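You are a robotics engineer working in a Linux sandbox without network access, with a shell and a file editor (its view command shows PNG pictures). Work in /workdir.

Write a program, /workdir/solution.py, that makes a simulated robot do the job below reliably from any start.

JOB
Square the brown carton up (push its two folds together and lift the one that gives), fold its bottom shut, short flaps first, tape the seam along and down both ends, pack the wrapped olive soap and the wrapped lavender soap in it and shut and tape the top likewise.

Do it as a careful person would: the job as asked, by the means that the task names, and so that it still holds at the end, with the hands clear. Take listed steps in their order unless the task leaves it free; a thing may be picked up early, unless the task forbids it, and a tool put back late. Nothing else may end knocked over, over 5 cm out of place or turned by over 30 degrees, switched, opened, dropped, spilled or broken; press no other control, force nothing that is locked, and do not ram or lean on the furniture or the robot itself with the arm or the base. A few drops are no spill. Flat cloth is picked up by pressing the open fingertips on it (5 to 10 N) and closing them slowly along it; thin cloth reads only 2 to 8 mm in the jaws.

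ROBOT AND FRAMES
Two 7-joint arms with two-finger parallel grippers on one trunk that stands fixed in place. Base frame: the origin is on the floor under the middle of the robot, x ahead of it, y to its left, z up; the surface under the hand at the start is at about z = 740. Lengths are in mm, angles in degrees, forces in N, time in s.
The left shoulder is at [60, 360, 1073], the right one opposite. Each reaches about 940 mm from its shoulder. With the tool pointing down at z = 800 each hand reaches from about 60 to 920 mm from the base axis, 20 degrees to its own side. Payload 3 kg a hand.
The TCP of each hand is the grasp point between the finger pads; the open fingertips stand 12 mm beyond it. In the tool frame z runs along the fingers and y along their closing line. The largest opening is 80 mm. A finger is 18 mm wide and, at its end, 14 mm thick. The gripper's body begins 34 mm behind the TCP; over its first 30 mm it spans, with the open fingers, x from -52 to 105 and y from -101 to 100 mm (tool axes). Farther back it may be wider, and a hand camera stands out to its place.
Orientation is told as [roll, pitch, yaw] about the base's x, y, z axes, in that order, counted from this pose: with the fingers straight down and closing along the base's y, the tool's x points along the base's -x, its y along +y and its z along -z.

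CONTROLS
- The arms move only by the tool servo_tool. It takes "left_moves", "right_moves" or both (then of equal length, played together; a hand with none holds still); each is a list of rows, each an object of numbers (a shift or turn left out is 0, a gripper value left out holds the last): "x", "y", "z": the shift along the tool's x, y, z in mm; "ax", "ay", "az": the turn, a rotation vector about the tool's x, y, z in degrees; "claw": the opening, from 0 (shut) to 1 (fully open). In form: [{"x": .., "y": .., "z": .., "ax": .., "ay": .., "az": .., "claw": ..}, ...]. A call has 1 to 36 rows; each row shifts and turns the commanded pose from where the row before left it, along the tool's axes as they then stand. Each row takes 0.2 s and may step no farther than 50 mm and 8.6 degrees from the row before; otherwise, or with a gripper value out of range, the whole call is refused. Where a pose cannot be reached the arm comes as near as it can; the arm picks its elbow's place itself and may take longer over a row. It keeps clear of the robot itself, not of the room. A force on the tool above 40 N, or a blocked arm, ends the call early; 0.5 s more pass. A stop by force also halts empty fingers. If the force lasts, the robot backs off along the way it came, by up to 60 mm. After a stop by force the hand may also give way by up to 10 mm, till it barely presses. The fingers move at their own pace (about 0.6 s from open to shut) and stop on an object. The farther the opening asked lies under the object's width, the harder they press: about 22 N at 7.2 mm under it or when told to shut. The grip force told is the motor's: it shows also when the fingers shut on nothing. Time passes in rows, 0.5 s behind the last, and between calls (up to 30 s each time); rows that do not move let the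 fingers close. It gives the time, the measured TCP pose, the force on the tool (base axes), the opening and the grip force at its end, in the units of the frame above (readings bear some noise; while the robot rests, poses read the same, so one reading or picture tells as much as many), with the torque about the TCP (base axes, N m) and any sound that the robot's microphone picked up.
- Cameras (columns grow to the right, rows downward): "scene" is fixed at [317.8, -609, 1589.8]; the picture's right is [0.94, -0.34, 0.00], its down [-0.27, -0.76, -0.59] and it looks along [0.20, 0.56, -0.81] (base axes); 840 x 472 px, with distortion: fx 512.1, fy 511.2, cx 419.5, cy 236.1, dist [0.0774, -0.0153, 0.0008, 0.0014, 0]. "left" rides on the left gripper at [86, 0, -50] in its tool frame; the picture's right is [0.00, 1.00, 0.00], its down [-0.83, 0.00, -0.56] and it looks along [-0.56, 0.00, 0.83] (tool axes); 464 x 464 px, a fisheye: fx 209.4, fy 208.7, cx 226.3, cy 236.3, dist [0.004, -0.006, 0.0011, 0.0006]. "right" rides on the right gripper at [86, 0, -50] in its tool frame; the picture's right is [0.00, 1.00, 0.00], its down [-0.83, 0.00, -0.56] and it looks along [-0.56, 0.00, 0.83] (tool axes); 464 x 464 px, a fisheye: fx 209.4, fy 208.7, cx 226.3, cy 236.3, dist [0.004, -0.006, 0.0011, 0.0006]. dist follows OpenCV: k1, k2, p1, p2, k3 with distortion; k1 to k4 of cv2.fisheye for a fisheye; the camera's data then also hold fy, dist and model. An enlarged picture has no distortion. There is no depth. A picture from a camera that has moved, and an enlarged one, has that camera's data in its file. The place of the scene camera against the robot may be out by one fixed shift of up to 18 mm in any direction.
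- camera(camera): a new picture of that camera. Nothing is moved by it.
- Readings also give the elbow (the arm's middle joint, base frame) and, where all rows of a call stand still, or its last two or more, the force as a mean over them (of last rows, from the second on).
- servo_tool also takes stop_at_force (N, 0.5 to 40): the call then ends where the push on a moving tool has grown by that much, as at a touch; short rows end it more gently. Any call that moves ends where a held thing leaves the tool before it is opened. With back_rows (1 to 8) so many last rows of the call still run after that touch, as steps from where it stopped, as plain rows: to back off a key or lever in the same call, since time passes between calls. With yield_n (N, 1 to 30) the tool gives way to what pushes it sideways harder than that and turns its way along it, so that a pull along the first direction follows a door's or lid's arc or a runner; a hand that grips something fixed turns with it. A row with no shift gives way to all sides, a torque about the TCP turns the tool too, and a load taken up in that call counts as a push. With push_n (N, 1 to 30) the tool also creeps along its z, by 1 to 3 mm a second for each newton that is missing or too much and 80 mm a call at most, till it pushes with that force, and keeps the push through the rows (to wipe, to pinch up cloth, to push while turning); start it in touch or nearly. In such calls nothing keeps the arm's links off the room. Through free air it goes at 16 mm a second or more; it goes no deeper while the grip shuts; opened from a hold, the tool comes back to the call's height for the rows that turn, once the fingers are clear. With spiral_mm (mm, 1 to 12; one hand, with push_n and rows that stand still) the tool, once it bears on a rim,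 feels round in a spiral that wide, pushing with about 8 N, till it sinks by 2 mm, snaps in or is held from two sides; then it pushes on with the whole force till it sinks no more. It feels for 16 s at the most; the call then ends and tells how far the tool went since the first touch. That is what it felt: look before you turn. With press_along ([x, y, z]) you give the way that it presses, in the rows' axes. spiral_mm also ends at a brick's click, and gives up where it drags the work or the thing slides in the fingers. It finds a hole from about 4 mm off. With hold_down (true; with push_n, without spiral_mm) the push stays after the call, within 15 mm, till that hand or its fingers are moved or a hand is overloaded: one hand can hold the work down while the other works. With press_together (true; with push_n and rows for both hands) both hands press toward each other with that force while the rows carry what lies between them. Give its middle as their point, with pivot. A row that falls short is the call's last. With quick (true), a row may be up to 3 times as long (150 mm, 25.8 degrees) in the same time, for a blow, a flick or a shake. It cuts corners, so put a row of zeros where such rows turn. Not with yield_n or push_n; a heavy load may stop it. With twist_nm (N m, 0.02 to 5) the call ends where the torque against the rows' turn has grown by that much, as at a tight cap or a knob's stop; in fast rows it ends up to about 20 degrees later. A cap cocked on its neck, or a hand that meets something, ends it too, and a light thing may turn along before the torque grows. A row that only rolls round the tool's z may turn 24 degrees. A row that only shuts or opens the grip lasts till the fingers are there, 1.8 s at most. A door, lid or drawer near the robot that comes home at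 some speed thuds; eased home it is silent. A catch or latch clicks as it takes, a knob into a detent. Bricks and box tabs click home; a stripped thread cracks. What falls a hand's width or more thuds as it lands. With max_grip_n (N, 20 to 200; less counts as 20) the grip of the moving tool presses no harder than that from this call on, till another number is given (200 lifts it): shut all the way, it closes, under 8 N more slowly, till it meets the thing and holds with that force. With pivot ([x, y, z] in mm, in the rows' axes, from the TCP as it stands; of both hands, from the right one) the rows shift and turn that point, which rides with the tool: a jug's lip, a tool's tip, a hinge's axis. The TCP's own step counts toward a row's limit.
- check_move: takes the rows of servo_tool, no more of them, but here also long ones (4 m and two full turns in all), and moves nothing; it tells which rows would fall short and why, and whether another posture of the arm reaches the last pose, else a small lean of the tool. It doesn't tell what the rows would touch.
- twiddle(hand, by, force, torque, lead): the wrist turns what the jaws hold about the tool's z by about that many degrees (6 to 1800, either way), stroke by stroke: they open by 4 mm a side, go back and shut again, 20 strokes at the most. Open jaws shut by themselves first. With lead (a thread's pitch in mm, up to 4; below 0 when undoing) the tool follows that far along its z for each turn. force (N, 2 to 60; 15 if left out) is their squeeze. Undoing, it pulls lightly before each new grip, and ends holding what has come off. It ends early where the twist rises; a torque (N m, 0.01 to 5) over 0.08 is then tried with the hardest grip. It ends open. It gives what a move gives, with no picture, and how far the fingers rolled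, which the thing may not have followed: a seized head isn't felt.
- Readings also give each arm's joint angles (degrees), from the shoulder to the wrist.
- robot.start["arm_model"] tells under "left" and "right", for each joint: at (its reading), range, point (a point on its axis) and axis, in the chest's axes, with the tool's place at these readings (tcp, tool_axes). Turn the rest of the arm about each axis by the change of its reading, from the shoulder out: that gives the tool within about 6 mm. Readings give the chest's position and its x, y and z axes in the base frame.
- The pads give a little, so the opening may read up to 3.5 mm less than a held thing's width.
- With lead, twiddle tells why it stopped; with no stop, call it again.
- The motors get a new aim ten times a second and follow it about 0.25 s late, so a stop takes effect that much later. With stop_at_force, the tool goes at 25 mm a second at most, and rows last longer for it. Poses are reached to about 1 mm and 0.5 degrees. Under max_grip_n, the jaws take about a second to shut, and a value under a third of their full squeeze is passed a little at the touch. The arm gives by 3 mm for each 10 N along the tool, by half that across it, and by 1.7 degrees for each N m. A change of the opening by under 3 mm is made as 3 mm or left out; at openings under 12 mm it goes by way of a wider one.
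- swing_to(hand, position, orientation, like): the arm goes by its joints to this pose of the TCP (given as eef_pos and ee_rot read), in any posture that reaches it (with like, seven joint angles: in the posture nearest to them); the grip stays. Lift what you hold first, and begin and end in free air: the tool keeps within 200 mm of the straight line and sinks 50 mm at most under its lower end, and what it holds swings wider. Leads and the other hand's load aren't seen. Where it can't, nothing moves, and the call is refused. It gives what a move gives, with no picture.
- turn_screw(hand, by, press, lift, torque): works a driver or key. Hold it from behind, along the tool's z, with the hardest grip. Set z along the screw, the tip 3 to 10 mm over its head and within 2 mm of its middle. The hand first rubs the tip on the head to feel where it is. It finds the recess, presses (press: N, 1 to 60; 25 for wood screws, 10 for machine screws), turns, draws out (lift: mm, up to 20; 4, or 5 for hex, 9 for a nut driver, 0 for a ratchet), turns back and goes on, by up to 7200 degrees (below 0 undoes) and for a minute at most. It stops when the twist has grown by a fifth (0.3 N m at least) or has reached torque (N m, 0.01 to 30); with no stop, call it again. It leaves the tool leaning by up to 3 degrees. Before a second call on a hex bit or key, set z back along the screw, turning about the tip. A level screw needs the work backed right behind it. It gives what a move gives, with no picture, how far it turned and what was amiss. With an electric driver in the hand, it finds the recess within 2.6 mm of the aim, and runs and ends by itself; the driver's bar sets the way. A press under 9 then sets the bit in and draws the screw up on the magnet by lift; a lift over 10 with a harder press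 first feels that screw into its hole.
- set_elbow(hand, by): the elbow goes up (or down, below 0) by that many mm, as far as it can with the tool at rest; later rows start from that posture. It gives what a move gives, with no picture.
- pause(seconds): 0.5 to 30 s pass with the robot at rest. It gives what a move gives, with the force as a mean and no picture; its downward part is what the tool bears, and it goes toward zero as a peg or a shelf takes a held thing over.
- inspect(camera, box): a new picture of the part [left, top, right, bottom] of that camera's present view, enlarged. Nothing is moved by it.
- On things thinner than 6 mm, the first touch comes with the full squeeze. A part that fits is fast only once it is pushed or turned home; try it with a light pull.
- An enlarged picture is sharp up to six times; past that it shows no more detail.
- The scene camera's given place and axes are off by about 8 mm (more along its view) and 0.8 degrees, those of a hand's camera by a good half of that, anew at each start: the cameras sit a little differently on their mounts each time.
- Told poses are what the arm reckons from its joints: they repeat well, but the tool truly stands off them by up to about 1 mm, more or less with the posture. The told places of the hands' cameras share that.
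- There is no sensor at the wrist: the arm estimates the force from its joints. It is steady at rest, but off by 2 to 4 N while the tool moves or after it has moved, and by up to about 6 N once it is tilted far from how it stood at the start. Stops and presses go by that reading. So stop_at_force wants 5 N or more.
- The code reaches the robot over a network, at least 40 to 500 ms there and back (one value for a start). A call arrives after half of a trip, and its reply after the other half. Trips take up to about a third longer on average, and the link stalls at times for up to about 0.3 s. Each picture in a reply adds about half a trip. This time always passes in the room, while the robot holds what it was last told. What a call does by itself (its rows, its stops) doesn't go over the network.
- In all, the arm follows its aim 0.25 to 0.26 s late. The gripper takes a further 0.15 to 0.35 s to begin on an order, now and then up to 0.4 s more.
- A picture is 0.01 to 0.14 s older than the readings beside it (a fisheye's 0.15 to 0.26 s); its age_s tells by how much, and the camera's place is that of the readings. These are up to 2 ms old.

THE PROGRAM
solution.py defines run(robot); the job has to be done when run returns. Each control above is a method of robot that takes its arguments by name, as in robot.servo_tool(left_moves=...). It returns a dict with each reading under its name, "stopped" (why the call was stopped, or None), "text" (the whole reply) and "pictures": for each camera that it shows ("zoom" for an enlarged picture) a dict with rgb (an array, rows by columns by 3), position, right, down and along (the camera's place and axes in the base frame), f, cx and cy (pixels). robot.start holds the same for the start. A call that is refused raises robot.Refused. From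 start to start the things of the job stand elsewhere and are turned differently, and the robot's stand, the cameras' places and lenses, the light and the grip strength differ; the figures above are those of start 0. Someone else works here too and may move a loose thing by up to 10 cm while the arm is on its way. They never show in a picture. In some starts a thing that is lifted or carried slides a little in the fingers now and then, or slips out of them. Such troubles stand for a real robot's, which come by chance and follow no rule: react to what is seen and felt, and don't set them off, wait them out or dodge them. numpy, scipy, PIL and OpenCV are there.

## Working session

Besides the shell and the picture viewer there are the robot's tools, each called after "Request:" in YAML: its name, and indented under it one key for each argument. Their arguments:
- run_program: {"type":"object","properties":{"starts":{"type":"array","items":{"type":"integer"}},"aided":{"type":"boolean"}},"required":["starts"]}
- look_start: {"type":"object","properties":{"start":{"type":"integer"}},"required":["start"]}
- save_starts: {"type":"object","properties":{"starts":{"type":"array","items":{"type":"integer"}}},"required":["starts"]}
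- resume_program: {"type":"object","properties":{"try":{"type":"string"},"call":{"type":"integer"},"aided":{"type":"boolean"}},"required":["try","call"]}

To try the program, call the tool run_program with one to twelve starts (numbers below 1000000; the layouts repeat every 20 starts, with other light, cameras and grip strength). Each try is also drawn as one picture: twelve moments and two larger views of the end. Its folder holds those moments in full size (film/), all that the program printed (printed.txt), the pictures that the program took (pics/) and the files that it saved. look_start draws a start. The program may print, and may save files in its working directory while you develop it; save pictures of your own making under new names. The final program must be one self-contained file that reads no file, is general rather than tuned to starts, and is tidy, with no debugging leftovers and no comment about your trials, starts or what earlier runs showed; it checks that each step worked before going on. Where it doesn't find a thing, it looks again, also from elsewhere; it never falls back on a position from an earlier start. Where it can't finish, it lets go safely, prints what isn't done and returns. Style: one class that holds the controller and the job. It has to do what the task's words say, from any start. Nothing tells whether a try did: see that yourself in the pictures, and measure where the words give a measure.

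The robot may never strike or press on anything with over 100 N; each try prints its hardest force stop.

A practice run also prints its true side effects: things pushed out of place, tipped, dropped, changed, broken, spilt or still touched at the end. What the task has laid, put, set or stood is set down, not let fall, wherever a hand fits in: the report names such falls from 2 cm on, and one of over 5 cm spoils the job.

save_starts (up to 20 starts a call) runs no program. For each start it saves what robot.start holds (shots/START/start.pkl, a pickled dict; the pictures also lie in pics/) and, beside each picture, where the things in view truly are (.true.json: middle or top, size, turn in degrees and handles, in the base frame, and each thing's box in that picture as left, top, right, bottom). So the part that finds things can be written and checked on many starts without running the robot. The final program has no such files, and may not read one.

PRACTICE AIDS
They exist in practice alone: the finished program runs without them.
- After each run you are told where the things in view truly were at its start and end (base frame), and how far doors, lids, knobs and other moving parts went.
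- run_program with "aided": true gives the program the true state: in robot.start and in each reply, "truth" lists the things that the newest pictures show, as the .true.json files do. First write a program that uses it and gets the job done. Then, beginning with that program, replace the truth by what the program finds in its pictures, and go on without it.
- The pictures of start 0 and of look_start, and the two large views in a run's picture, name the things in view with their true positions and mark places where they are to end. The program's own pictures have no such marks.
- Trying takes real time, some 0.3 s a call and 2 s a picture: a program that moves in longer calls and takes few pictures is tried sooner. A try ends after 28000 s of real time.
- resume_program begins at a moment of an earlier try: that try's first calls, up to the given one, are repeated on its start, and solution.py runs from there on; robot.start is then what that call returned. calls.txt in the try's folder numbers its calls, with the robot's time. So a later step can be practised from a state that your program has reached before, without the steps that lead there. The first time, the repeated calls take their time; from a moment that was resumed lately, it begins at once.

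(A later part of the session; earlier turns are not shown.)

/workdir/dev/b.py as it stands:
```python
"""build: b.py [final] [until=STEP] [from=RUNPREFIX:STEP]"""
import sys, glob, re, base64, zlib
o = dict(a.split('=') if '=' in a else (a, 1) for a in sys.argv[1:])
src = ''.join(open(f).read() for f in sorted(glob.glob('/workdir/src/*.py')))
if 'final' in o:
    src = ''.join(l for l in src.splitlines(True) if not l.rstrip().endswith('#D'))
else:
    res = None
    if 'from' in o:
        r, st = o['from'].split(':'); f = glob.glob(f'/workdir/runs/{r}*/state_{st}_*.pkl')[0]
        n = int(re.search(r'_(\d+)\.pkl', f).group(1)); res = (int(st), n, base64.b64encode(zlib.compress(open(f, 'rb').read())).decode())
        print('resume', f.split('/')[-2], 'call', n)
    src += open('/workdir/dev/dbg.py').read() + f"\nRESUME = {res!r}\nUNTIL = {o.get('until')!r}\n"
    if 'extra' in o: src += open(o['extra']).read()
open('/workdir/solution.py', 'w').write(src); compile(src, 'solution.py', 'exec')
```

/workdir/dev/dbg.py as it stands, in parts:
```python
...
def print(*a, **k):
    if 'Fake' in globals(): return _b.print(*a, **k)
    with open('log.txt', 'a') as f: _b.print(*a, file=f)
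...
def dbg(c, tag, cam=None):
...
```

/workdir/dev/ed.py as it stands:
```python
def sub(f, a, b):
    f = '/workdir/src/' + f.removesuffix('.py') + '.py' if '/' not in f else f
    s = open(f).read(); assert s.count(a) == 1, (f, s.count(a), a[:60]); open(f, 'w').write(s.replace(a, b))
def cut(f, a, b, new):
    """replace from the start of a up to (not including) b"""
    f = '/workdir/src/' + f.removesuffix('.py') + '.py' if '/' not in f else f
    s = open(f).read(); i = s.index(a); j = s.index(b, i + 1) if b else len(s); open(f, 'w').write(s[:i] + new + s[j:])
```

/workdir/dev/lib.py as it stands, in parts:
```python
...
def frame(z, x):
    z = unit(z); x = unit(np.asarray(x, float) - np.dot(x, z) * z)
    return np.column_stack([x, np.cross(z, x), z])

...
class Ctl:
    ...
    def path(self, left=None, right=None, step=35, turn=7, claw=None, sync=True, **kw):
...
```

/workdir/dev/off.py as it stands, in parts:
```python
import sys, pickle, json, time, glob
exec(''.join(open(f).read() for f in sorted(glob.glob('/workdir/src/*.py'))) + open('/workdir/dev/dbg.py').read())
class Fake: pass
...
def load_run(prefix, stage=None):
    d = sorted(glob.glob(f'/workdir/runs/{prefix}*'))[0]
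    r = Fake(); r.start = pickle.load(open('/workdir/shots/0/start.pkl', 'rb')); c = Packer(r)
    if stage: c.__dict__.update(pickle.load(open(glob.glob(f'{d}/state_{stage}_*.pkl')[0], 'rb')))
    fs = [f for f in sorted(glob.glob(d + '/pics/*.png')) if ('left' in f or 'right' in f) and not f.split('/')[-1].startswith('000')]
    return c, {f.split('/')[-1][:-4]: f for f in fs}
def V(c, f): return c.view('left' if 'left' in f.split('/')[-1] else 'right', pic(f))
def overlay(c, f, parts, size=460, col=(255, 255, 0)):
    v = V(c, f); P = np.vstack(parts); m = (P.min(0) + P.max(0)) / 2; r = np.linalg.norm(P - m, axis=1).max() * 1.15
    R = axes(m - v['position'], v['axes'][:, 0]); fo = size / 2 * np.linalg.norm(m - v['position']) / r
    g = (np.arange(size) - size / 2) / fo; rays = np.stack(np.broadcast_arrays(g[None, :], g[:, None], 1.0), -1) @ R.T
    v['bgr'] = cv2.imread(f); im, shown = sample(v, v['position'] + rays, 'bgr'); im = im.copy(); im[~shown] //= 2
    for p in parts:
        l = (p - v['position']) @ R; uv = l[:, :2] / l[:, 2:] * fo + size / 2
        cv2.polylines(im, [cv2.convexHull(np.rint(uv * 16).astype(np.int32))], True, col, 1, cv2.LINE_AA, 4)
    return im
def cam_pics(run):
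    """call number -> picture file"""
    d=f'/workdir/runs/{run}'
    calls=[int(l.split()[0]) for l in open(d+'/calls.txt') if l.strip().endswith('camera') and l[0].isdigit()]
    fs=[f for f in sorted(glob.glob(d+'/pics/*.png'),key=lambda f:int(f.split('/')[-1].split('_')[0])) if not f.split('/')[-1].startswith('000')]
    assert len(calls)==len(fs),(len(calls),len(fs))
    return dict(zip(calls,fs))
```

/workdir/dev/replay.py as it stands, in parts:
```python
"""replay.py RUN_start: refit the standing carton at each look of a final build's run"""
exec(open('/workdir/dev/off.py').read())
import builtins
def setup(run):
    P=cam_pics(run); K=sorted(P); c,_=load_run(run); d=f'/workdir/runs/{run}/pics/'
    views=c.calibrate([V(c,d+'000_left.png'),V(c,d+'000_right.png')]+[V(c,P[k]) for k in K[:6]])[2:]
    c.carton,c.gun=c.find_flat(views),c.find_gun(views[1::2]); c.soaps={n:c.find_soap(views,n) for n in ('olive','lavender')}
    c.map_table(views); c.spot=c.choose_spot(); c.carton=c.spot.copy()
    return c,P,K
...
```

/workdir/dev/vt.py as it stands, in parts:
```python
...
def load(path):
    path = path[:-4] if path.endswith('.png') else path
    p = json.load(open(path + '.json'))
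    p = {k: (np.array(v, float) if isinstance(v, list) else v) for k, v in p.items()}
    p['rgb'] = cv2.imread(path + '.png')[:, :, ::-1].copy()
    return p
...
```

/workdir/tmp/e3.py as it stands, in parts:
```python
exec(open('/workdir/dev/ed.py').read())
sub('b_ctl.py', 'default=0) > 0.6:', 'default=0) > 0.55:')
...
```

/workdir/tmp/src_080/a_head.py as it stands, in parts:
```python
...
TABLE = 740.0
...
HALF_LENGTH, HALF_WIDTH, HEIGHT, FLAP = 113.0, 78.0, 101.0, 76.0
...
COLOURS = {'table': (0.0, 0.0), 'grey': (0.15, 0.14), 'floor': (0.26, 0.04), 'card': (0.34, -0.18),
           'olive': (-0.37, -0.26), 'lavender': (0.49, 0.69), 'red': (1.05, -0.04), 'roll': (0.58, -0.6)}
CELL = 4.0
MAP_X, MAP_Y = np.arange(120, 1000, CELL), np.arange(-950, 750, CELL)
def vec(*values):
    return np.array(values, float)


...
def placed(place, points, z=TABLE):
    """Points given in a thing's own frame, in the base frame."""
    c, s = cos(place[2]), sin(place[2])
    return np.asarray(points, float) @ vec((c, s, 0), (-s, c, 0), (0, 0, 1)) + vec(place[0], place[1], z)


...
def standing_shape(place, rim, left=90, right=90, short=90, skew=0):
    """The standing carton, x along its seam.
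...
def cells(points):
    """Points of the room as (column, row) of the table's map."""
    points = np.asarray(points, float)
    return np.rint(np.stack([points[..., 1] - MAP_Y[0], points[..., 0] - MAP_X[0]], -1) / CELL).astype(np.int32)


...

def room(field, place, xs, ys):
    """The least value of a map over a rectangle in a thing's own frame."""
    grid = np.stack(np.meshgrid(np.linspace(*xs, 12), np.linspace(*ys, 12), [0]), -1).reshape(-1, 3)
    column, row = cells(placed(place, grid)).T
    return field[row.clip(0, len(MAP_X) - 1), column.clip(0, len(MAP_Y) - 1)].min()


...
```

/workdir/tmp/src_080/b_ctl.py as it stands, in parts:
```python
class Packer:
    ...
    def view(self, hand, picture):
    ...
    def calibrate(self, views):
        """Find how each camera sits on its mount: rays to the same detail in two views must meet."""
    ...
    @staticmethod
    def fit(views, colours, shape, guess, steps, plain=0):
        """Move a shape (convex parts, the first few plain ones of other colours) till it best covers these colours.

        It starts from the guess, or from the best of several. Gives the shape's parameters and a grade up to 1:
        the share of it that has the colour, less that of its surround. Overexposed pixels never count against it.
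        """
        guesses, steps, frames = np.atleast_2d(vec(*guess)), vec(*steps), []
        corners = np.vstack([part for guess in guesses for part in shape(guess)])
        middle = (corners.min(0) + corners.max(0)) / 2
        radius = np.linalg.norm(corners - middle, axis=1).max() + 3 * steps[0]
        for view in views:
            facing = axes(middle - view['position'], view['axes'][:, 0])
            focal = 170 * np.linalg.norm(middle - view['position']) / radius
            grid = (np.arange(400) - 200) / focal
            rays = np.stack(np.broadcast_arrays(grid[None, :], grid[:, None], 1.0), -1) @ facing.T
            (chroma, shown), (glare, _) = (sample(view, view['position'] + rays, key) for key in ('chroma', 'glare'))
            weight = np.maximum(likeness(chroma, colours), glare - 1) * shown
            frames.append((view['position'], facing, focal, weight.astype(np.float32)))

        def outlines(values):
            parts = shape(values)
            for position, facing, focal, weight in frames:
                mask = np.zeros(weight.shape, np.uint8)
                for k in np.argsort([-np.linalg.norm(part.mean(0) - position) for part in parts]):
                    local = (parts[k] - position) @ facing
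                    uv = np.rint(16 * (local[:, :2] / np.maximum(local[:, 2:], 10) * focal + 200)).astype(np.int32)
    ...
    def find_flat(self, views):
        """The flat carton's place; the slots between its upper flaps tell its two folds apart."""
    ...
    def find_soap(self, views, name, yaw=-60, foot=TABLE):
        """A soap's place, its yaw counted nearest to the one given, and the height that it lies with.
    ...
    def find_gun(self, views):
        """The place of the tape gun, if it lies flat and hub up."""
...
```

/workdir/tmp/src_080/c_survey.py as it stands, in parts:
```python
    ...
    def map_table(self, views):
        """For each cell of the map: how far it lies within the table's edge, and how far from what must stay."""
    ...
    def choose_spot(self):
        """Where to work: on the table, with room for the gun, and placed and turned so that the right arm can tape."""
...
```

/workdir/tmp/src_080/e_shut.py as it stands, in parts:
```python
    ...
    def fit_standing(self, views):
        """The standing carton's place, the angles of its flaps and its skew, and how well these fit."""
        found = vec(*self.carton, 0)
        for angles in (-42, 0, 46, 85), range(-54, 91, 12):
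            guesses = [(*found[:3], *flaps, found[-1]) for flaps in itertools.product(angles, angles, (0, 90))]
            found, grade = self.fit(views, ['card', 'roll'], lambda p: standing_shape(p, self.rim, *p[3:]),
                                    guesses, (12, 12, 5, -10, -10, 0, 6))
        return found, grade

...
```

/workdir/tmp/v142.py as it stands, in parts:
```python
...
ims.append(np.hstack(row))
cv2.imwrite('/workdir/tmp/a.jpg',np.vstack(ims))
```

```bash
cd /workdir && cat > tmp/e1.py <<'E'
exec(open('/workdir/dev/ed.py').read())
sub('b_ctl','def fit(views, colours, shape, guess, steps, plain=0):','def fit(views, colours, shape, guess, steps, plain=0, bare=None):')
sub('b_ctl','''less that of its surround. Overexposed pixels never count against it.
''','''less that of its surround. Overexposed pixels never count against it.
        Given a map of the bare table, the colours count little where something else may be seen behind the shape.
''')
sub('b_ctl','''            frames.append((view['position'], facing, focal, weight.astype(np.float32)))''',
'''            if bare is not None:
                behind = view['position'] + rays * (TABLE - view['position'][2]) / np.minimum(rays[..., 2:], -0.1)
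                weight = np.minimum(weight, np.where(read(bare, behind) > 0, 1, 0.05))
            frames.append((view['position'], facing, focal, weight.astype(np.float32)))''')
import glob
f=[f for f in glob.glob('/workdir/src/*.py') if 'def room(' in open(f).read()][0]
sub(f,'''def room(field, place, xs, ys):
    """The least value of a map over a rectangle in a thing's own frame."""
    grid = np.stack(np.meshgrid(np.linspace(*xs, 12), np.linspace(*ys, 12), [0]), -1).reshape(-1, 3)
    column, row = cells(placed(place, grid)).T
    return field[row.clip(0, len(MAP_X) - 1), column.clip(0, len(MAP_Y) - 1)].min()
''','''def read(field, points):
    """The values of a map at these points."""
    index = cells(points)
    return field[index[..., 1].clip(0, len(MAP_X) - 1), index[..., 0].clip(0, len(MAP_Y) - 1)]


def room(field, place, xs, ys):
    """The least value of a map over a rectangle in a thing's own frame."""
    grid = np.stack(np.meshgrid(np.linspace(*xs, 12), np.linspace(*ys, 12), [0]), -1).reshape(-1, 3)
    return read(field, placed(place, grid)).min()
''')
sub('e_shut','''guesses, (12, 12, 5, -10, -10, 0, 6))''','''guesses, (12, 12, 5, -10, -10, 0, 6), bare=np.minimum(self.ground, self.obstacles))''')
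E
python3 tmp/e1.py
cat > dev/reg.py <<'E'
"""reg.py SRC TAG RUN...: refit the standing carton at each look; results in tmp/reg/TAG_RUN.pkl"""
import sys,os
SRC,TAG,RUNS=sys.argv[1],sys.argv[2],sys.argv[3:]
import cv2; cv2.setNumThreads(1)
exec(open('/workdir/dev/off.py').read().replace("/workdir/src/",f"/workdir/{SRC}/"))
import builtins
os.makedirs('/workdir/tmp/reg',exist_ok=True)
def setup(run):
    P=cam_pics(run); K=sorted(P); c,_=load_run(run); d=f'/workdir/runs/{run}/pics/'
    cache=f'/workdir/tmp/reg/setup_{run}.pkl'
    if os.path.exists(cache):
        c.__dict__.update(pickle.load(open(cache,'rb'))); return c,P,K
    views=c.calibrate([V(c,d+'000_left.png'),V(c,d+'000_right.png')]+[V(c,P[k]) for k in K[:6]])[2:]
    c.carton,c.gun=c.find_flat(views),c.find_gun(views[1::2]); c.soaps={n:c.find_soap(views,n) for n in ('olive','lavender')}
    c.map_table(views); c.spot=c.choose_spot(); c.carton=c.spot.copy()
    pickle.dump({k:v for k,v in c.__dict__.items() if k!='robot'},open(cache,'wb'))
    return c,P,K
for run in RUNS:
    try: c,P,K=setup(run)
    except Exception as e: print(run,'setup failed',e); continue
    out={}
    for a,b,d in zip(K,K[1:],K[2:]):
        pa,pd=(json.load(open(P[k][:-4]+'.json'))['position'] for k in (a,d))
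        if b==a+1 and d==b+3 and 'left' in P[d] and abs(pd[2]-pa[2]-55)<8:
            c.rim=TABLE+HEIGHT+2 if pa[2]<1130 else TABLE+FLAP+HEIGHT
            c.carton=vec(pa[0],pa[1]-257,8)
            f,g=c.fit_standing([V(c,P[k]) for k in (a,b,d)]); out[d]=(c.rim,f,g,(P[a],P[b],P[d]))
            if len(RUNS)==1: print(run[-3:],d,c.rim,f,round(g,2),flush=True)
    pickle.dump(out,open(f'/workdir/tmp/reg/{TAG}_{run}.pkl','wb'))
E
time python3 dev/reg.py src new 080_start142
```

```text
calib 322 714 0.33 [-2.89, -0.2, 4.92, -0.32, 0.16, 0.04, -2.48, 2.58, 1.79, -0.1, -0.17, 0.03]
table front 336.0 left 450.0
142 100 917.0 [548.3  85.5   1.1 -28.3 -33.4  90.    1. ] 0.7
142 114 917.0 [541.7 110.    7.4  -1.6   2.9   0.   16.5] 0.8
142 126 917.0 [544.2 110.8  11.  -41.6 -33.7   0.    0.4] 0.8
142 139 917.0 [542.5 110.7  12.4 -41.7 -31.5  90.    1.6] 0.87
142 150 917.0 [543.3 111.1  10.6  42.7  46.2  90.    1.4] 0.84
142 159 917.0 [543.4 111.3  10.8  43.2  46.2  90.    1.1] 0.84
142 171 917.0 [542.4 112.4  11.1  52.   53.4  90.    2. ] 0.86
142 180 917.0 [542.7 112.5  11.2  51.6  53.6  90.    1.9] 0.86
142 192 917.0 [542.2 110.7  11.5  53.7  53.6  90.    1.9] 0.87
142 201 917.0 [541.9 110.6  11.3  53.8  53.9  90.    2.1] 0.87
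142 213 917.0 [541.1 114.   11.4  53.6  54.2  90.    1.9] 0.86
142 222 917.0 [540.7 113.5  11.6  53.6  54.6  90.    2.2] 0.86
142 234 917.0 [540.5 114.   11.7  53.4  54.4  90.    2.8] 0.86
142 243 917.0 [540.5 114.1  11.7  53.2  54.5  90.    2.6] 0.86
142 255 917.0 [540.  112.1  11.5  54.   54.1  90.    2.8] 0.86
real	0m21.543s
user	0m21.223s
sys	0m0.384s
```

```bash
cd /workdir && R=$(ls runs | grep -E '^(076|079|080)_') && export OMP_NUM_THREADS=1 OPENBLAS_NUM_THREADS=1 && (python3 dev/reg.py tmp/src_080 old $R > tmp/o1.txt 2>&1 & python3 dev/reg.py src new $(echo $R | tr ' ' '\n' | tac) > tmp/o2.txt 2>&1; wait); grep -h -v -E '^(calib|table)' tmp/o1.txt tmp/o2.txt | tail
```

```text
Still running in the background as job /tmp/bash_jobs.1000/ea591485797b (pid 19150).
```

```bash
cd /workdir && cat /tmp/bash_jobs.1000/ea591485797b/stdout; cat > tmp/cmp.py <<'E'
import pickle,glob,sys,numpy as np
np.set_printoptions(precision=1,suppress=True,linewidth=200)
A,B=sys.argv[1:3]
rows=[]
for f in sorted(glob.glob(f'/workdir/tmp/reg/{A}_*.pkl')):
    run=f.split(A+'_')[1][:-4]; o=pickle.load(open(f,'rb')); n=pickle.load(open(f'/workdir/tmp/reg/{B}_{run}.pkl','rb'))
    for k in o:
        a,b=o[k][1].copy(),n[k][1].copy(); a[3:6]=np.minimum(a[3:6],90); b[3:6]=np.minimum(b[3:6],90)
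        rows.append((run,k,o[k][0],a,b,o[k][2],n[k][2]))
print(len(rows))
D=np.array([r[4]-r[3] for r in rows]); print('median abs diff',np.median(abs(D),0),'p95',np.percentile(abs(D),95,axis=0))
for r in rows:
    d=abs(r[4]-r[3])
    if d[3:5].max()>10 or d[5]>1 or d[:2].max()>3 or d[2]>2 or (r[5]>0.62)!=(r[6]>0.62): print(r[0][:3],r[0][-3:],r[1],r[2],r[3],round(r[5],2),'|',r[4],round(r[6],2))
for name,i in (('old',3),('new',4)):
    F=np.array([r[i] for r in rows if r[5]>0.62])
    sp=F[(F[:,3:5].max(1)<-15)]; fo=F[(F[:,3:5].min(1)>15)&(F[:,3:5].max(1)<70)]
    print(name,'spread',len(sp),np.percentile(sp[:,3],[0,5,50,95,100]),np.percentile(sp[:,4],[0,5,50,95,100]))
    print(name,'folded',len(fo),np.percentile(fo[:,3],[0,5,50,95,100]),np.percentile(fo[:,4],[0,5,50,95,100]))
    print(name,'grade',np.percentile([r[i+2]*100 for r in rows],[0,2,5,10,50]))
E
python3 tmp/cmp.py old new
```

```text
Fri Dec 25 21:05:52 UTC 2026
606
median abs diff [0.2 0.2 0.1 0.3 0.3 0.  0.2] p95 [0.9 0.9 0.5 8.4 3.5 0.  0.9]
076 101 233 917.0 [552.6  95.3  14.4  77.   74.2  90.    2.4] 0.94 | [552.7  95.4  14.5  87.9  74.   90.    2.4] 0.94
076 103 207 917.0 [553.  109.3  11.8  68.1  75.9  90.    2.4] 0.92 | [553.3 109.   12.   79.   76.4  90.    2.5] 0.92
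076 103 409 843.0 [570.2 111.3   6.3  67.4  77.3  90.   -1.8] 0.95 | [571.2 111.4   6.1  88.6  78.   90.   -2.2] 0.95
076 114 100 917.0 [456.2 168.8   6.4 -29.9 -35.4  90.    6.4] 0.73 | [456.4 165.7   6.3 -33.7 -34.5  90.    6.2] 0.73
076 t95 99 917.0 [517.6  95.5  -2.9 -26.7 -35.1  90.    4. ] 0.73 | [517.1  90.8   0.3 -34.5 -32.4  90.    9.6] 0.72
076 t95 201 917.0 [519.2 107.1  15.3  72.   87.8  90.    3.2] 0.93 | [519.5 107.3  15.4  87.3  88.3  90.    3.4] 0.93
079 121 434 843.0 [570.7 106.3   5.2  68.6  75.4  90.   -2.3] 0.92 | [572.3 106.4   5.2  79.7  78.   90.   -3.6] 0.92
079 123 396 843.0 [571.2 112.8   5.1  65.7  72.9  90.   -2.2] 0.92 | [572.1 112.8   5.   78.7  75.9  90.   -2.8] 0.91
079 124 232 917.0 [540.7 111.2  11.5  68.1  73.8  90.    2.7] 0.86 | [541.5 111.2  11.7  87.3  74.7  90.    2.3] 0.86
079 125 100 917.0 [548.2  84.5  -2.2 -25.5 -38.   90.    1.6] 0.74 | [547.8  82.5   9.1 -27.5 -38.1  90.   10.6] 0.71
079 126 279 917.0 [552.5  98.7  11.3  66.3  70.1  90.    2. ] 0.91 | [553.2  98.8  11.3  76.9  73.2  90.    1.3] 0.91
079 127 101 917.0 [549.5  89.6   0.  -27.9 -36.5  90.    0.7] 0.74 | [549.5  87.6   4.2 -30.9 -36.3  90.    6.9] 0.73
079 128 131 917.0 [559.   77.7  -0.7 -29.4 -32.5  90.   -0.9] 0.73 | [558.1  76.3   7.8 -31.1 -35.8  90.    6.8] 0.71
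079 129 100 917.0 [546.3  84.7  -0.6 -26.7 -37.1  90.   -1.1] 0.76 | [545.8  81.2   4.8 -31.4 -35.5  90.    3.9] 0.75
079 130 130 917.0 [548.5 111.1   7.3   0.8   0.6   0.   17.8] 0.86 | [549.  112.8   7.6  20.9  -0.4   0.   18.2] 0.8
079 131 100 917.0 [555.8  78.4  -0.7 -30.8 -32.5  90.    0.2] 0.72 | [556.5  82.5   0.2 -26.3 -37.2  90.    1.3] 0.71
079 131 485 843.0 [561.2 110.4   4.2  66.7  69.9  90.   -3.6] 0.87 | [563.  110.5   4.3  78.6  75.6  90.   -4.1] 0.87
079 131 541 843.0 [561.3 110.5   4.2  65.7  70.9  90.   -3.7] 0.91 | [562.7 110.5   4.3  78.8  76.4  90.   -4.1] 0.9
080 135 205 917.0 [505.  123.2  16.2  68.   79.   90.    2. ] 0.9 | [505.6 123.1  16.3  81.4  90.   90.    2. ] 0.91
080 138 205 917.0 [545.4 103.9  12.3  67.5  72.9  90.    2.1] 0.85 | [546.7 104.1  12.4  81.4  75.7  90.    1.5] 0.86
080 138 393 843.0 [544.7  83.2   0.5   7.8  46.3  90.   -4.2] 0.84 | [544.8  82.9   0.7  36.8  47.1  90.   -3.8] 0.88
080 139 111 917.0 [460.  147.4   0.9 -31.5 -33.4  90.    6.1] 0.68 | [458.5 148.2  15.3 -29.7 -35.9  90.   14.4] 0.65
080 141 395 843.0 [568.7 107.5   4.5  72.2  76.2  90.   -4.1] 0.92 | [569.9 107.4   4.7  87.2  76.8  90.   -4.4] 0.92
080 142 150 917.0 [543.  111.   10.8  20.1  46.3  90.    0.7] 0.87 | [543.3 111.1  10.6  42.7  46.2  90.    1.4] 0.84
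080 142 159 917.0 [543.1 111.   10.9  24.2  46.   90.    1.2] 0.86 | [543.4 111.3  10.8  43.2  46.2  90.    1.1] 0.84
080 142 171 917.0 [541.6 112.2  11.2  19.8  53.1  90.    1.2] 0.86 | [542.4 112.4  11.1  52.   53.4  90.    2. ] 0.86
080 142 180 917.0 [541.9 111.9  11.1  18.6  53.3  90.    1.1] 0.86 | [542.7 112.5  11.2  51.6  53.6  90.    1.9] 0.86
080 142 192 917.0 [541.6 110.5  11.2  18.3  53.7  90.    1.7] 0.85 | [542.2 110.7  11.5  53.7  53.6  90.    1.9] 0.87
080 142 201 917.0 [541.1 110.   11.3  18.2  53.7  90.    1.8] 0.86 | [541.9 110.6  11.3  53.8  53.9  90.    2.1] 0.87
080 142 213 917.0 [540.4 113.3  11.4  21.3  53.7  90.    1.7] 0.85 | [541.1 114.   11.4  53.6  54.2  90.    1.9] 0.86
080 142 222 917.0 [540.2 113.4  11.   18.8  54.4  90.    1.6] 0.85 | [540.7 113.5  11.6  53.6  54.6  90.    2.2] 0.86
080 142 234 917.0 [540.  113.5  11.4  17.8  54.   90.    2.2] 0.85 | [540.5 114.   11.7  53.4  54.4  90.    2.8] 0.86
080 142 243 917.0 [539.8 113.3  11.5  19.8  54.8  90.    1.6] 0.85 | [540.5 114.1  11.7  53.2  54.5  90.    2.6] 0.86
080 142 255 917.0 [539.6 111.6  11.3  18.   53.9  90.    2.2] 0.85 | [540.  112.1  11.5  54.   54.1  90.    2.8] 0.86
080 143 374 843.0 [571.7 104.5   4.7  66.6  70.6  90.   -2.4] 0.92 | [572.8 104.7   4.8  78.2  72.3  90.   -2.4] 0.91
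old spread 274 [-64.7 -42.2 -40.4 -27.4 -22.8] [-42.1 -40.7 -37.6 -34.3 -30. ]
old folded 106 [17.8 19.1 46.  53.8 66.7] [23.8 43.3 46.1 54.5 69.9]
old grade [67.6 73.1 76.1 83.6 90.5]
new spread 274 [-66.3 -42.3 -40.6 -27.7 -23. ] [-42.5 -40.6 -37.8 -34.5 -31.5]
new folded 106 [36.8 43.3 46.9 54.  54.8] [23.8 43.7 46.2 55.1 56.4]
new grade [64.5 72.3 76.1 83.4 90.5]
```

```bash
cd /workdir && sed -n '/def see_lying/,/def square_up/p' src/*.py | head -12; cat > tmp/w.py <<'E'
import sys,pickle
src=open('/workdir/dev/off.py').read()
exec(src)
import inspect
code=''.join(open(f).read() for f in sorted(glob.glob('/workdir/src/*.py')))
cases=[('079_start130',130),('080_start138',393),('080_start142',150),('080_start142',171),('080_start142',126),('080_start142',234)]
ims=[]
for wgt in (0.05,0.12,0.2,0.35):
    ns={}; exec(code.replace('1, 0.05))',f'1, {wgt}))')+open('/workdir/dev/dbg.py').read(),ns)
    for run,k in cases:
        r=Fake(); r.start=pickle.load(open('/workdir/shots/0/start.pkl','rb')); c=ns['Packer'](r)
        c.__dict__.update(pickle.load(open(f'/workdir/tmp/reg/setup_{run}.pkl','rb')))
        rim,f,g,files=pickle.load(open(f'/workdir/tmp/reg/new_{run}.pkl','rb'))[k]
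        c.rim=rim; pa=json.load(open(files[0][:-4]+'.json'))['position']; c.carton=vec(pa[0],pa[1]-257,8)
        f,g=c.fit_standing([V(c,x) for x in files]); print(wgt,run,k,np.round(f,1),round(g,2))
        if wgt==0.05 and (run,k) in cases[:2]: ims.append(np.hstack([overlay(c,x,standing_shape(f,rim,*f[3:])) for x in files]))
cv2.imwrite('/workdir/tmp/a.jpg',np.vstack(ims))
E
python3 tmp/w.py
```

```text
    def see_lying(self):
        if self.tube is not None:
            self.see_tube()
            self.carton = vec(*placed(self.tube, (END_WALL / 2, 0, 0))[:2], self.tube[2])

    def square_up(self):
0.05 079_start130 130 [549.  112.8   7.6  20.9  -0.4   0.   18.2] 0.8
0.05 080_start138 393 [544.8  82.9   0.7  36.8  47.1  90.   -3.8] 0.88
0.05 080_start142 150 [543.3 111.1  10.6  42.7  46.2  90.    1.4] 0.84
0.05 080_start142 171 [542.4 112.4  11.1  52.   53.4  90.    2. ] 0.86
0.05 080_start142 126 [544.2 110.8  11.  -41.6 -33.7   0.    0.4] 0.8
0.05 080_start142 234 [540.5 114.   11.7  53.4  54.4  90.    2.8] 0.86
0.12 079_start130 130 [548.3 111.6   7.4   1.4   0.7   0.   17.8] 0.86
0.12 080_start138 393 [544.7  83.4   0.1  37.3  46.8  90.   -4. ] 0.88
0.12 080_start142 150 [543.4 111.4  11.1  42.8  46.   90.    1.4] 0.84
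0.12 080_start142 171 [542.4 112.6  11.2  52.1  53.4  90.    1.9] 0.86
0.12 080_start142 126 [544.  111.3  11.1 -41.  -37.1   0.    0.5] 0.8
0.12 080_start142 234 [540.6 114.   11.6  53.9  54.5  90.    2.9] 0.86
0.2 079_start130 130 [548.5 112.2   7.3   1.8   0.1   0.   17.7] 0.86
0.2 080_start138 393 [545.   83.5   0.1  37.4  46.7  90.   -4.5] 0.89
0.2 080_start142 150 [543.6 111.1  11.1  41.3  46.3  90.    1.6] 0.84
0.2 080_start142 171 [542.5 112.2  11.2  51.5  53.7  90.    2. ] 0.86
0.2 080_start142 126 [543.9 111.8  10.8 -40.7 -39.6   0.    0.2] 0.81
0.2 080_start142 234 [540.7 113.9  11.6  53.1  53.7  90.    2.9] 0.86
0.35 079_start130 130 [548.6 111.7   7.4   1.6   0.2   0.   18.3] 0.86
0.35 080_start138 393 [544.2  83.9   0.6  37.3  46.4  90.   -3.5] 0.88
0.35 080_start142 150 [543.3 111.1  11.2  37.9  46.4  90.    1.4] 0.84
0.35 080_start142 171 [542.4 112.5  10.9  51.6  53.7  90.    1.4] 0.86
0.35 080_start142 126 [543.8 112.   10.6 -40.6 -39.3   0.    0. ] 0.81
0.35 080_start142 234 [540.7 114.   11.8  54.3  54.3  90.    2.8] 0.86
```

View /workdir/tmp/a.jpg

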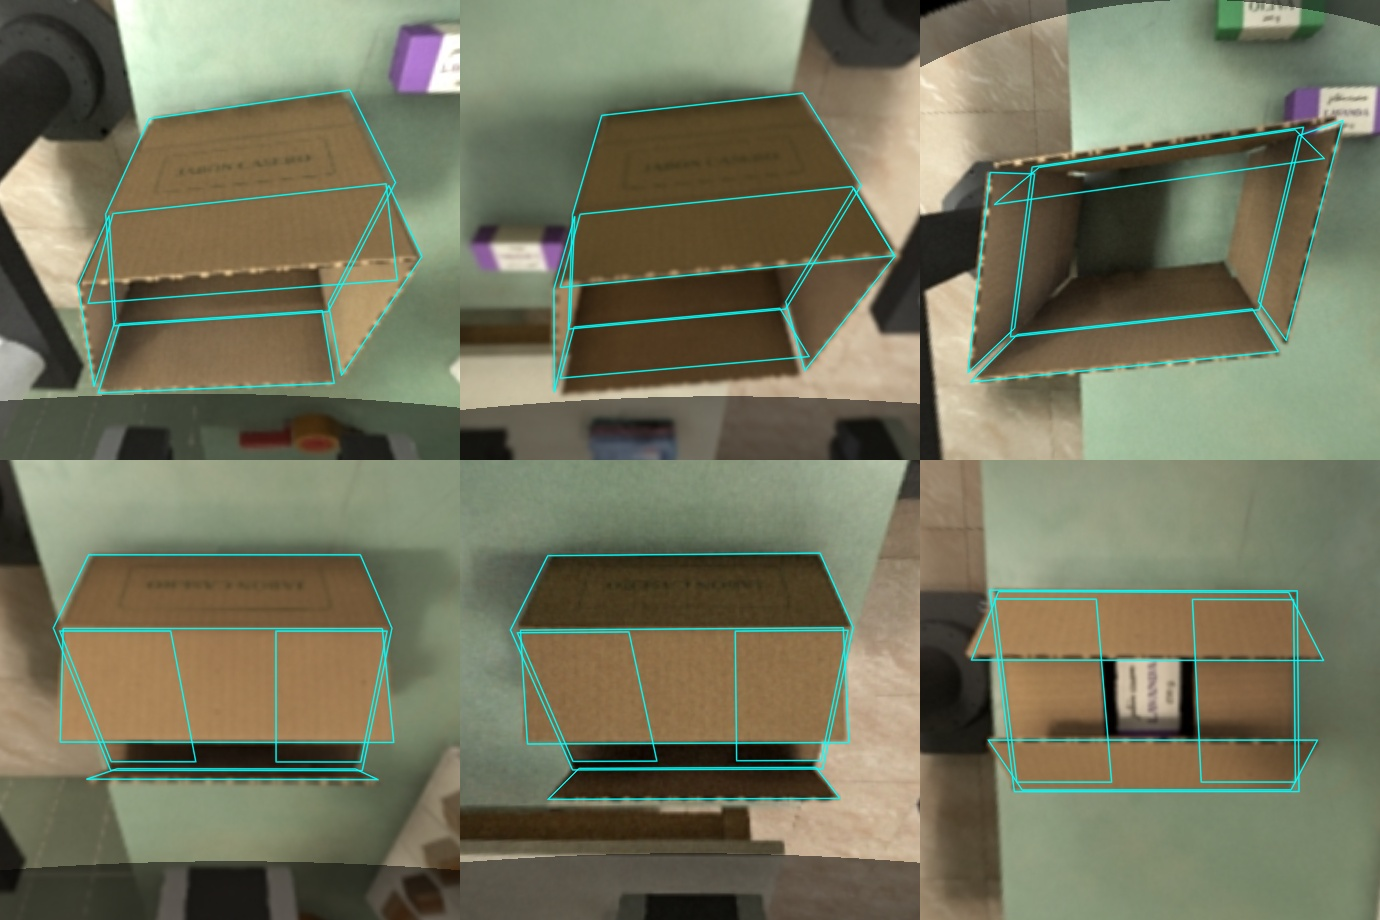

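```bash
cd /workdir && sed -i 's/> 0, 1, 0.05))/> 0, 1, 0.2))/' src/b_ctl.py && grep -n "1, 0.2))" src/b_ctl.py && export OMP_NUM_THREADS=1 OPENBLAS_NUM_THREADS=1 && R=($(ls runs | grep -E '^(076|079|080)_')) && (python3 dev/reg.py src new ${R[@]:0:18} > tmp/o1.txt 2>&1 & python3 dev/reg.py src new ${R[@]:18} > tmp/o2.txt 2>&1; wait); cat tmp/o1.txt tmp/o2.txt | tail -5; python3 tmp/cmp.py old new | cut -c1-150
```

```text
229:                weight = np.minimum(weight, np.where(read(bare, behind) > 0, 1, 0.2))
606
median abs diff [0.2 0.2 0.1 0.3 0.2 0.  0.2] p95 [0.8 0.9 0.5 6.  3.9 0.  0.8]
076 101 390 843.0 [566.4 108.8   6.5  73.2  76.3  90.   -2.3] 0.95 | [567.  108.6   6.6  87.6  77.2  90.   -2.4] 0.95
076 103 409 843.0 [570.2 111.3   6.3  67.4  77.3  90.   -1.8] 0.95 | [570.7 111.5   6.2  80.   78.   90.   -1.9] 0.95
079 121 434 843.0 [570.7 106.3   5.2  68.6  75.4  90.   -2.3] 0.92 | [572.3 106.4   5.3  79.   77.7  90.   -3.5] 0.92
079 123 396 843.0 [571.2 112.8   5.1  65.7  72.9  90.   -2.2] 0.92 | [571.7 112.9   5.   78.3  76.8  90.   -2.7] 0.91
079 125 100 917.0 [548.2  84.5  -2.2 -25.5 -38.   90.    1.6] 0.74 | [548.6  82.    5.4 -28.4 -38.2  90.    8. ] 0.73
079 127 101 917.0 [549.5  89.6   0.  -27.9 -36.5  90.    0.7] 0.74 | [550.3  87.9   2.2 -30.5 -36.2  90.    5.1] 0.73
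079 129 100 917.0 [546.3  84.7  -0.6 -26.7 -37.1  90.   -1.1] 0.76 | [546.3  82.5   3.2 -28.9 -36.3  90.    3.7] 0.75
079 131 100 917.0 [555.8  78.4  -0.7 -30.8 -32.5  90.    0.2] 0.72 | [556.   83.7  -0.1 -25.1 -39.   90.    1.3] 0.7
079 131 485 843.0 [561.2 110.4   4.2  66.7  69.9  90.   -3.6] 0.87 | [562.5 110.7   4.6  79.2  76.7  90.   -3.8] 0.87
079 131 541 843.0 [561.3 110.5   4.2  65.7  70.9  90.   -3.7] 0.91 | [562.5 110.5   4.3  78.8  75.2  90.   -4.1] 0.9
080 135 205 917.0 [505.  123.2  16.2  68.   79.   90.    2. ] 0.9 | [505.3 123.2  16.2  90.   79.8  90.    1.7] 0.91
080 137 100 917.0 [548.1  86.9   1.1 -27.8 -37.   90.    4.3] 0.76 | [547.6  83.1   0.6 -31.7 -32.7  90.    3. ] 0.76
080 138 205 917.0 [545.4 103.9  12.3  67.5  72.9  90.    2.1] 0.85 | [545.7 103.6  12.4  88.1  73.4  90.    2. ] 0.86
080 138 393 843.0 [544.7  83.2   0.5   7.8  46.3  90.   -4.2] 0.84 | [545.   83.5   0.1  37.4  46.7  90.   -4.5] 0.89
080 139 111 917.0 [460.  147.4   0.9 -31.5 -33.4  90.    6.1] 0.68 | [460.3 150.9   0.9 -27.3 -36.9  90.    4.7] 0.67
080 142 150 917.0 [543.  111.   10.8  20.1  46.3  90.    0.7] 0.87 | [543.6 111.1  11.1  41.3  46.3  90.    1.6] 0.84
080 142 159 917.0 [543.1 111.   10.9  24.2  46.   90.    1.2] 0.86 | [543.4 111.2  10.7  41.6  46.2  90.    0.9] 0.84
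080 142 171 917.0 [541.6 112.2  11.2  19.8  53.1  90.    1.2] 0.86 | [542.5 112.2  11.2  51.5  53.7  90.    2. ] 0.86
080 142 180 917.0 [541.9 111.9  11.1  18.6  53.3  90.    1.1] 0.86 | [542.8 112.5  11.2  51.4  53.5  90.    1.7] 0.86
080 142 192 917.0 [541.6 110.5  11.2  18.3  53.7  90.    1.7] 0.85 | [541.9 110.7  11.3  53.8  53.9  90.    2. ] 0.87
080 142 201 917.0 [541.1 110.   11.3  18.2  53.7  90.    1.8] 0.86 | [542.  110.7  11.3  53.7  54.   90.    2.3] 0.87
080 142 213 917.0 [540.4 113.3  11.4  21.3  53.7  90.    1.7] 0.85 | [540.9 114.   11.5  53.9  53.5  90.    2. ] 0.86
080 142 222 917.0 [540.2 113.4  11.   18.8  54.4  90.    1.6] 0.85 | [541.  113.8  11.5  54.1  53.8  90.    2. ] 0.86
080 142 234 917.0 [540.  113.5  11.4  17.8  54.   90.    2.2] 0.85 | [540.7 113.9  11.6  53.1  53.7  90.    2.9] 0.86
080 142 243 917.0 [539.8 113.3  11.5  19.8  54.8  90.    1.6] 0.85 | [540.7 114.1  12.   54.3  54.3  90.    2.6] 0.86
080 142 255 917.0 [539.6 111.6  11.3  18.   53.9  90.    2.2] 0.85 | [539.9 112.   11.7  54.3  54.   90.    3.1] 0.87
080 143 374 843.0 [571.7 104.5   4.7  66.6  70.6  90.   -2.4] 0.92 | [572.7 104.6   4.9  77.8  73.8  90.   -2.7] 0.92
old spread 274 [-64.7 -42.2 -40.4 -27.4 -22.8] [-42.1 -40.7 -37.6 -34.3 -30. ]
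old folded 106 [17.8 19.1 46.  53.8 66.7] [23.8 43.3 46.1 54.5 69.9]
old grade [67.6 73.1 76.1 83.6 90.5]
new spread 274 [-66.7 -42.3 -40.6 -27.3 -22.3] [-41.9 -40.5 -37.6 -34.5 -31.7]
new folded 106 [37.2 42.8 46.7 54.1 54.9] [24.  43.3 46.1 54.6 55.8]
new grade [67.3 72.8 76.2 83.6 90.5]
```

```bash
cd /workdir && cat >> tmp/cmp.py <<'E'
print('-----')
for r in rows:
    if r[4][3:5].max()<-15 and r[4][3:5].max()>-33 and not (r[6]<0.78 and r[4][5]==90 and r[1]<175): print(r[0][:3],r[0][-3:],r[1],r[2],r[3],round(r[5],2),'|',r[4],round(r[6],2))
E
python3 tmp/cmp.py old new | sed -n '/-----/,$p' | cut -c1-150; sed -n '/def see_tube/,/def see_lying/p' src/*.py
```

```text
-----
080 132 101 917.0 [547.5  77.7   0.7 -28.6 -36.4  90.    3.6] 0.79 | [547.5  77.4   1.5 -29.2 -36.3  90.    4.6] 0.79
080 140 100 917.0 [550.5  87.5  -0.  -28.2 -37.7  90.    1.7] 0.8 | [550.3  86.5  -0.7 -29.4 -36.3  90.   -0.5] 0.8
080 142 139 917.0 [542.3 111.1  11.9 -41.6 -33.6  90.    0.9] 0.87 | [542.3 110.5  12.3 -41.9 -32.3  90.    1.6] 0.87
    def see_tube(self):
        """Find the lying carton anew: its place and the angle of its end walls."""
        for _ in range(3):
            views = self.watch(self.tube, TABLE + 150)
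            fits = [self.fit(views, ['card'], tube_shape, (*self.tube[:3], angle), (15, 15, 4, 10))
                    for angle in (85, 45, 8)]
            found, grade = max(fits, key=lambda f: f[1])
            print('tube', found, round(grade, 2), dbg_true('brown carton'), TRUTH.get('brown carton right wall', {}).get('now'))  #D
            if grade > 0.7:
                self.tube = found
                return
            self.rise()
            for patch in self.patches(self.overview(2), ['card'], TABLE + 50, bridge=4)[:1]:
                self.tube[:2] = patch.mean(0) + (0, 35)
        raise RuntimeError('the lying carton cannot be found')

    def see_lying(self):
```

```bash
cd /workdir && python3 dev/b.py final && diff tmp/final_080.py solution.py; grep -n -E 'dbg|TRUTH|#D' solution.py; awk 'length>120' solution.py; grep -n -w "read" solution.py; python3 -m py_compile solution.py && echo ok
```

```text
238a239,244
> def read(field, points):
>     """The values of a map at these points."""
>     index = cells(points)
>     return field[index[..., 1].clip(0, len(MAP_X) - 1), index[..., 0].clip(0, len(MAP_Y) - 1)]
> 
> 
242,243c248
<     column, row = cells(placed(place, grid)).T
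<     return field[row.clip(0, len(MAP_X) - 1), column.clip(0, len(MAP_Y) - 1)].min()
---
>     return read(field, placed(place, grid)).min()
464c469
<     def fit(views, colours, shape, guess, steps, plain=0):
---
>     def fit(views, colours, shape, guess, steps, plain=0, bare=None):
468a474
>         Given a map of the bare table, the colours count little where something else may be seen behind the shape.
480a487,489
>             if bare is not None:
>                 behind = view['position'] + rays * (TABLE - view['position'][2]) / np.minimum(rays[..., 2:], -0.1)
>                 weight = np.minimum(weight, np.where(read(bare, behind) > 0, 1, 0.2))
924c933
<                                     guesses, (12, 12, 5, -10, -10, 0, 6))
---
>                                     guesses, (12, 12, 5, -10, -10, 0, 6), bare=np.minimum(self.ground, self.obstacles))
239:def read(field, points):
248:    return read(field, placed(place, grid)).min()
489:                weight = np.minimum(weight, np.where(read(bare, behind) > 0, 1, 0.2))
ok
```

```bash
cd /workdir && sed -i -E 's/\bread\((field|bare),/map_values(\1,/' src/*.py && python3 dev/b.py final && grep -n -E "map_values|\bread\b|open\(" solution.py; grep -n -E 'dbg|TRUTH|#D' solution.py; awk 'length>120' solution.py; python3 -m py_compile solution.py && echo ok; cp solution.py tmp/final_081.py; rm -rf tmp/src_081; cp -r src tmp/src_081
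```

```text
239:def map_values(field, points):
248:    return map_values(field, placed(place, grid)).min()
489:                weight = np.minimum(weight, np.where(map_values(bare, behind) > 0, 1, 0.2))
ok
```

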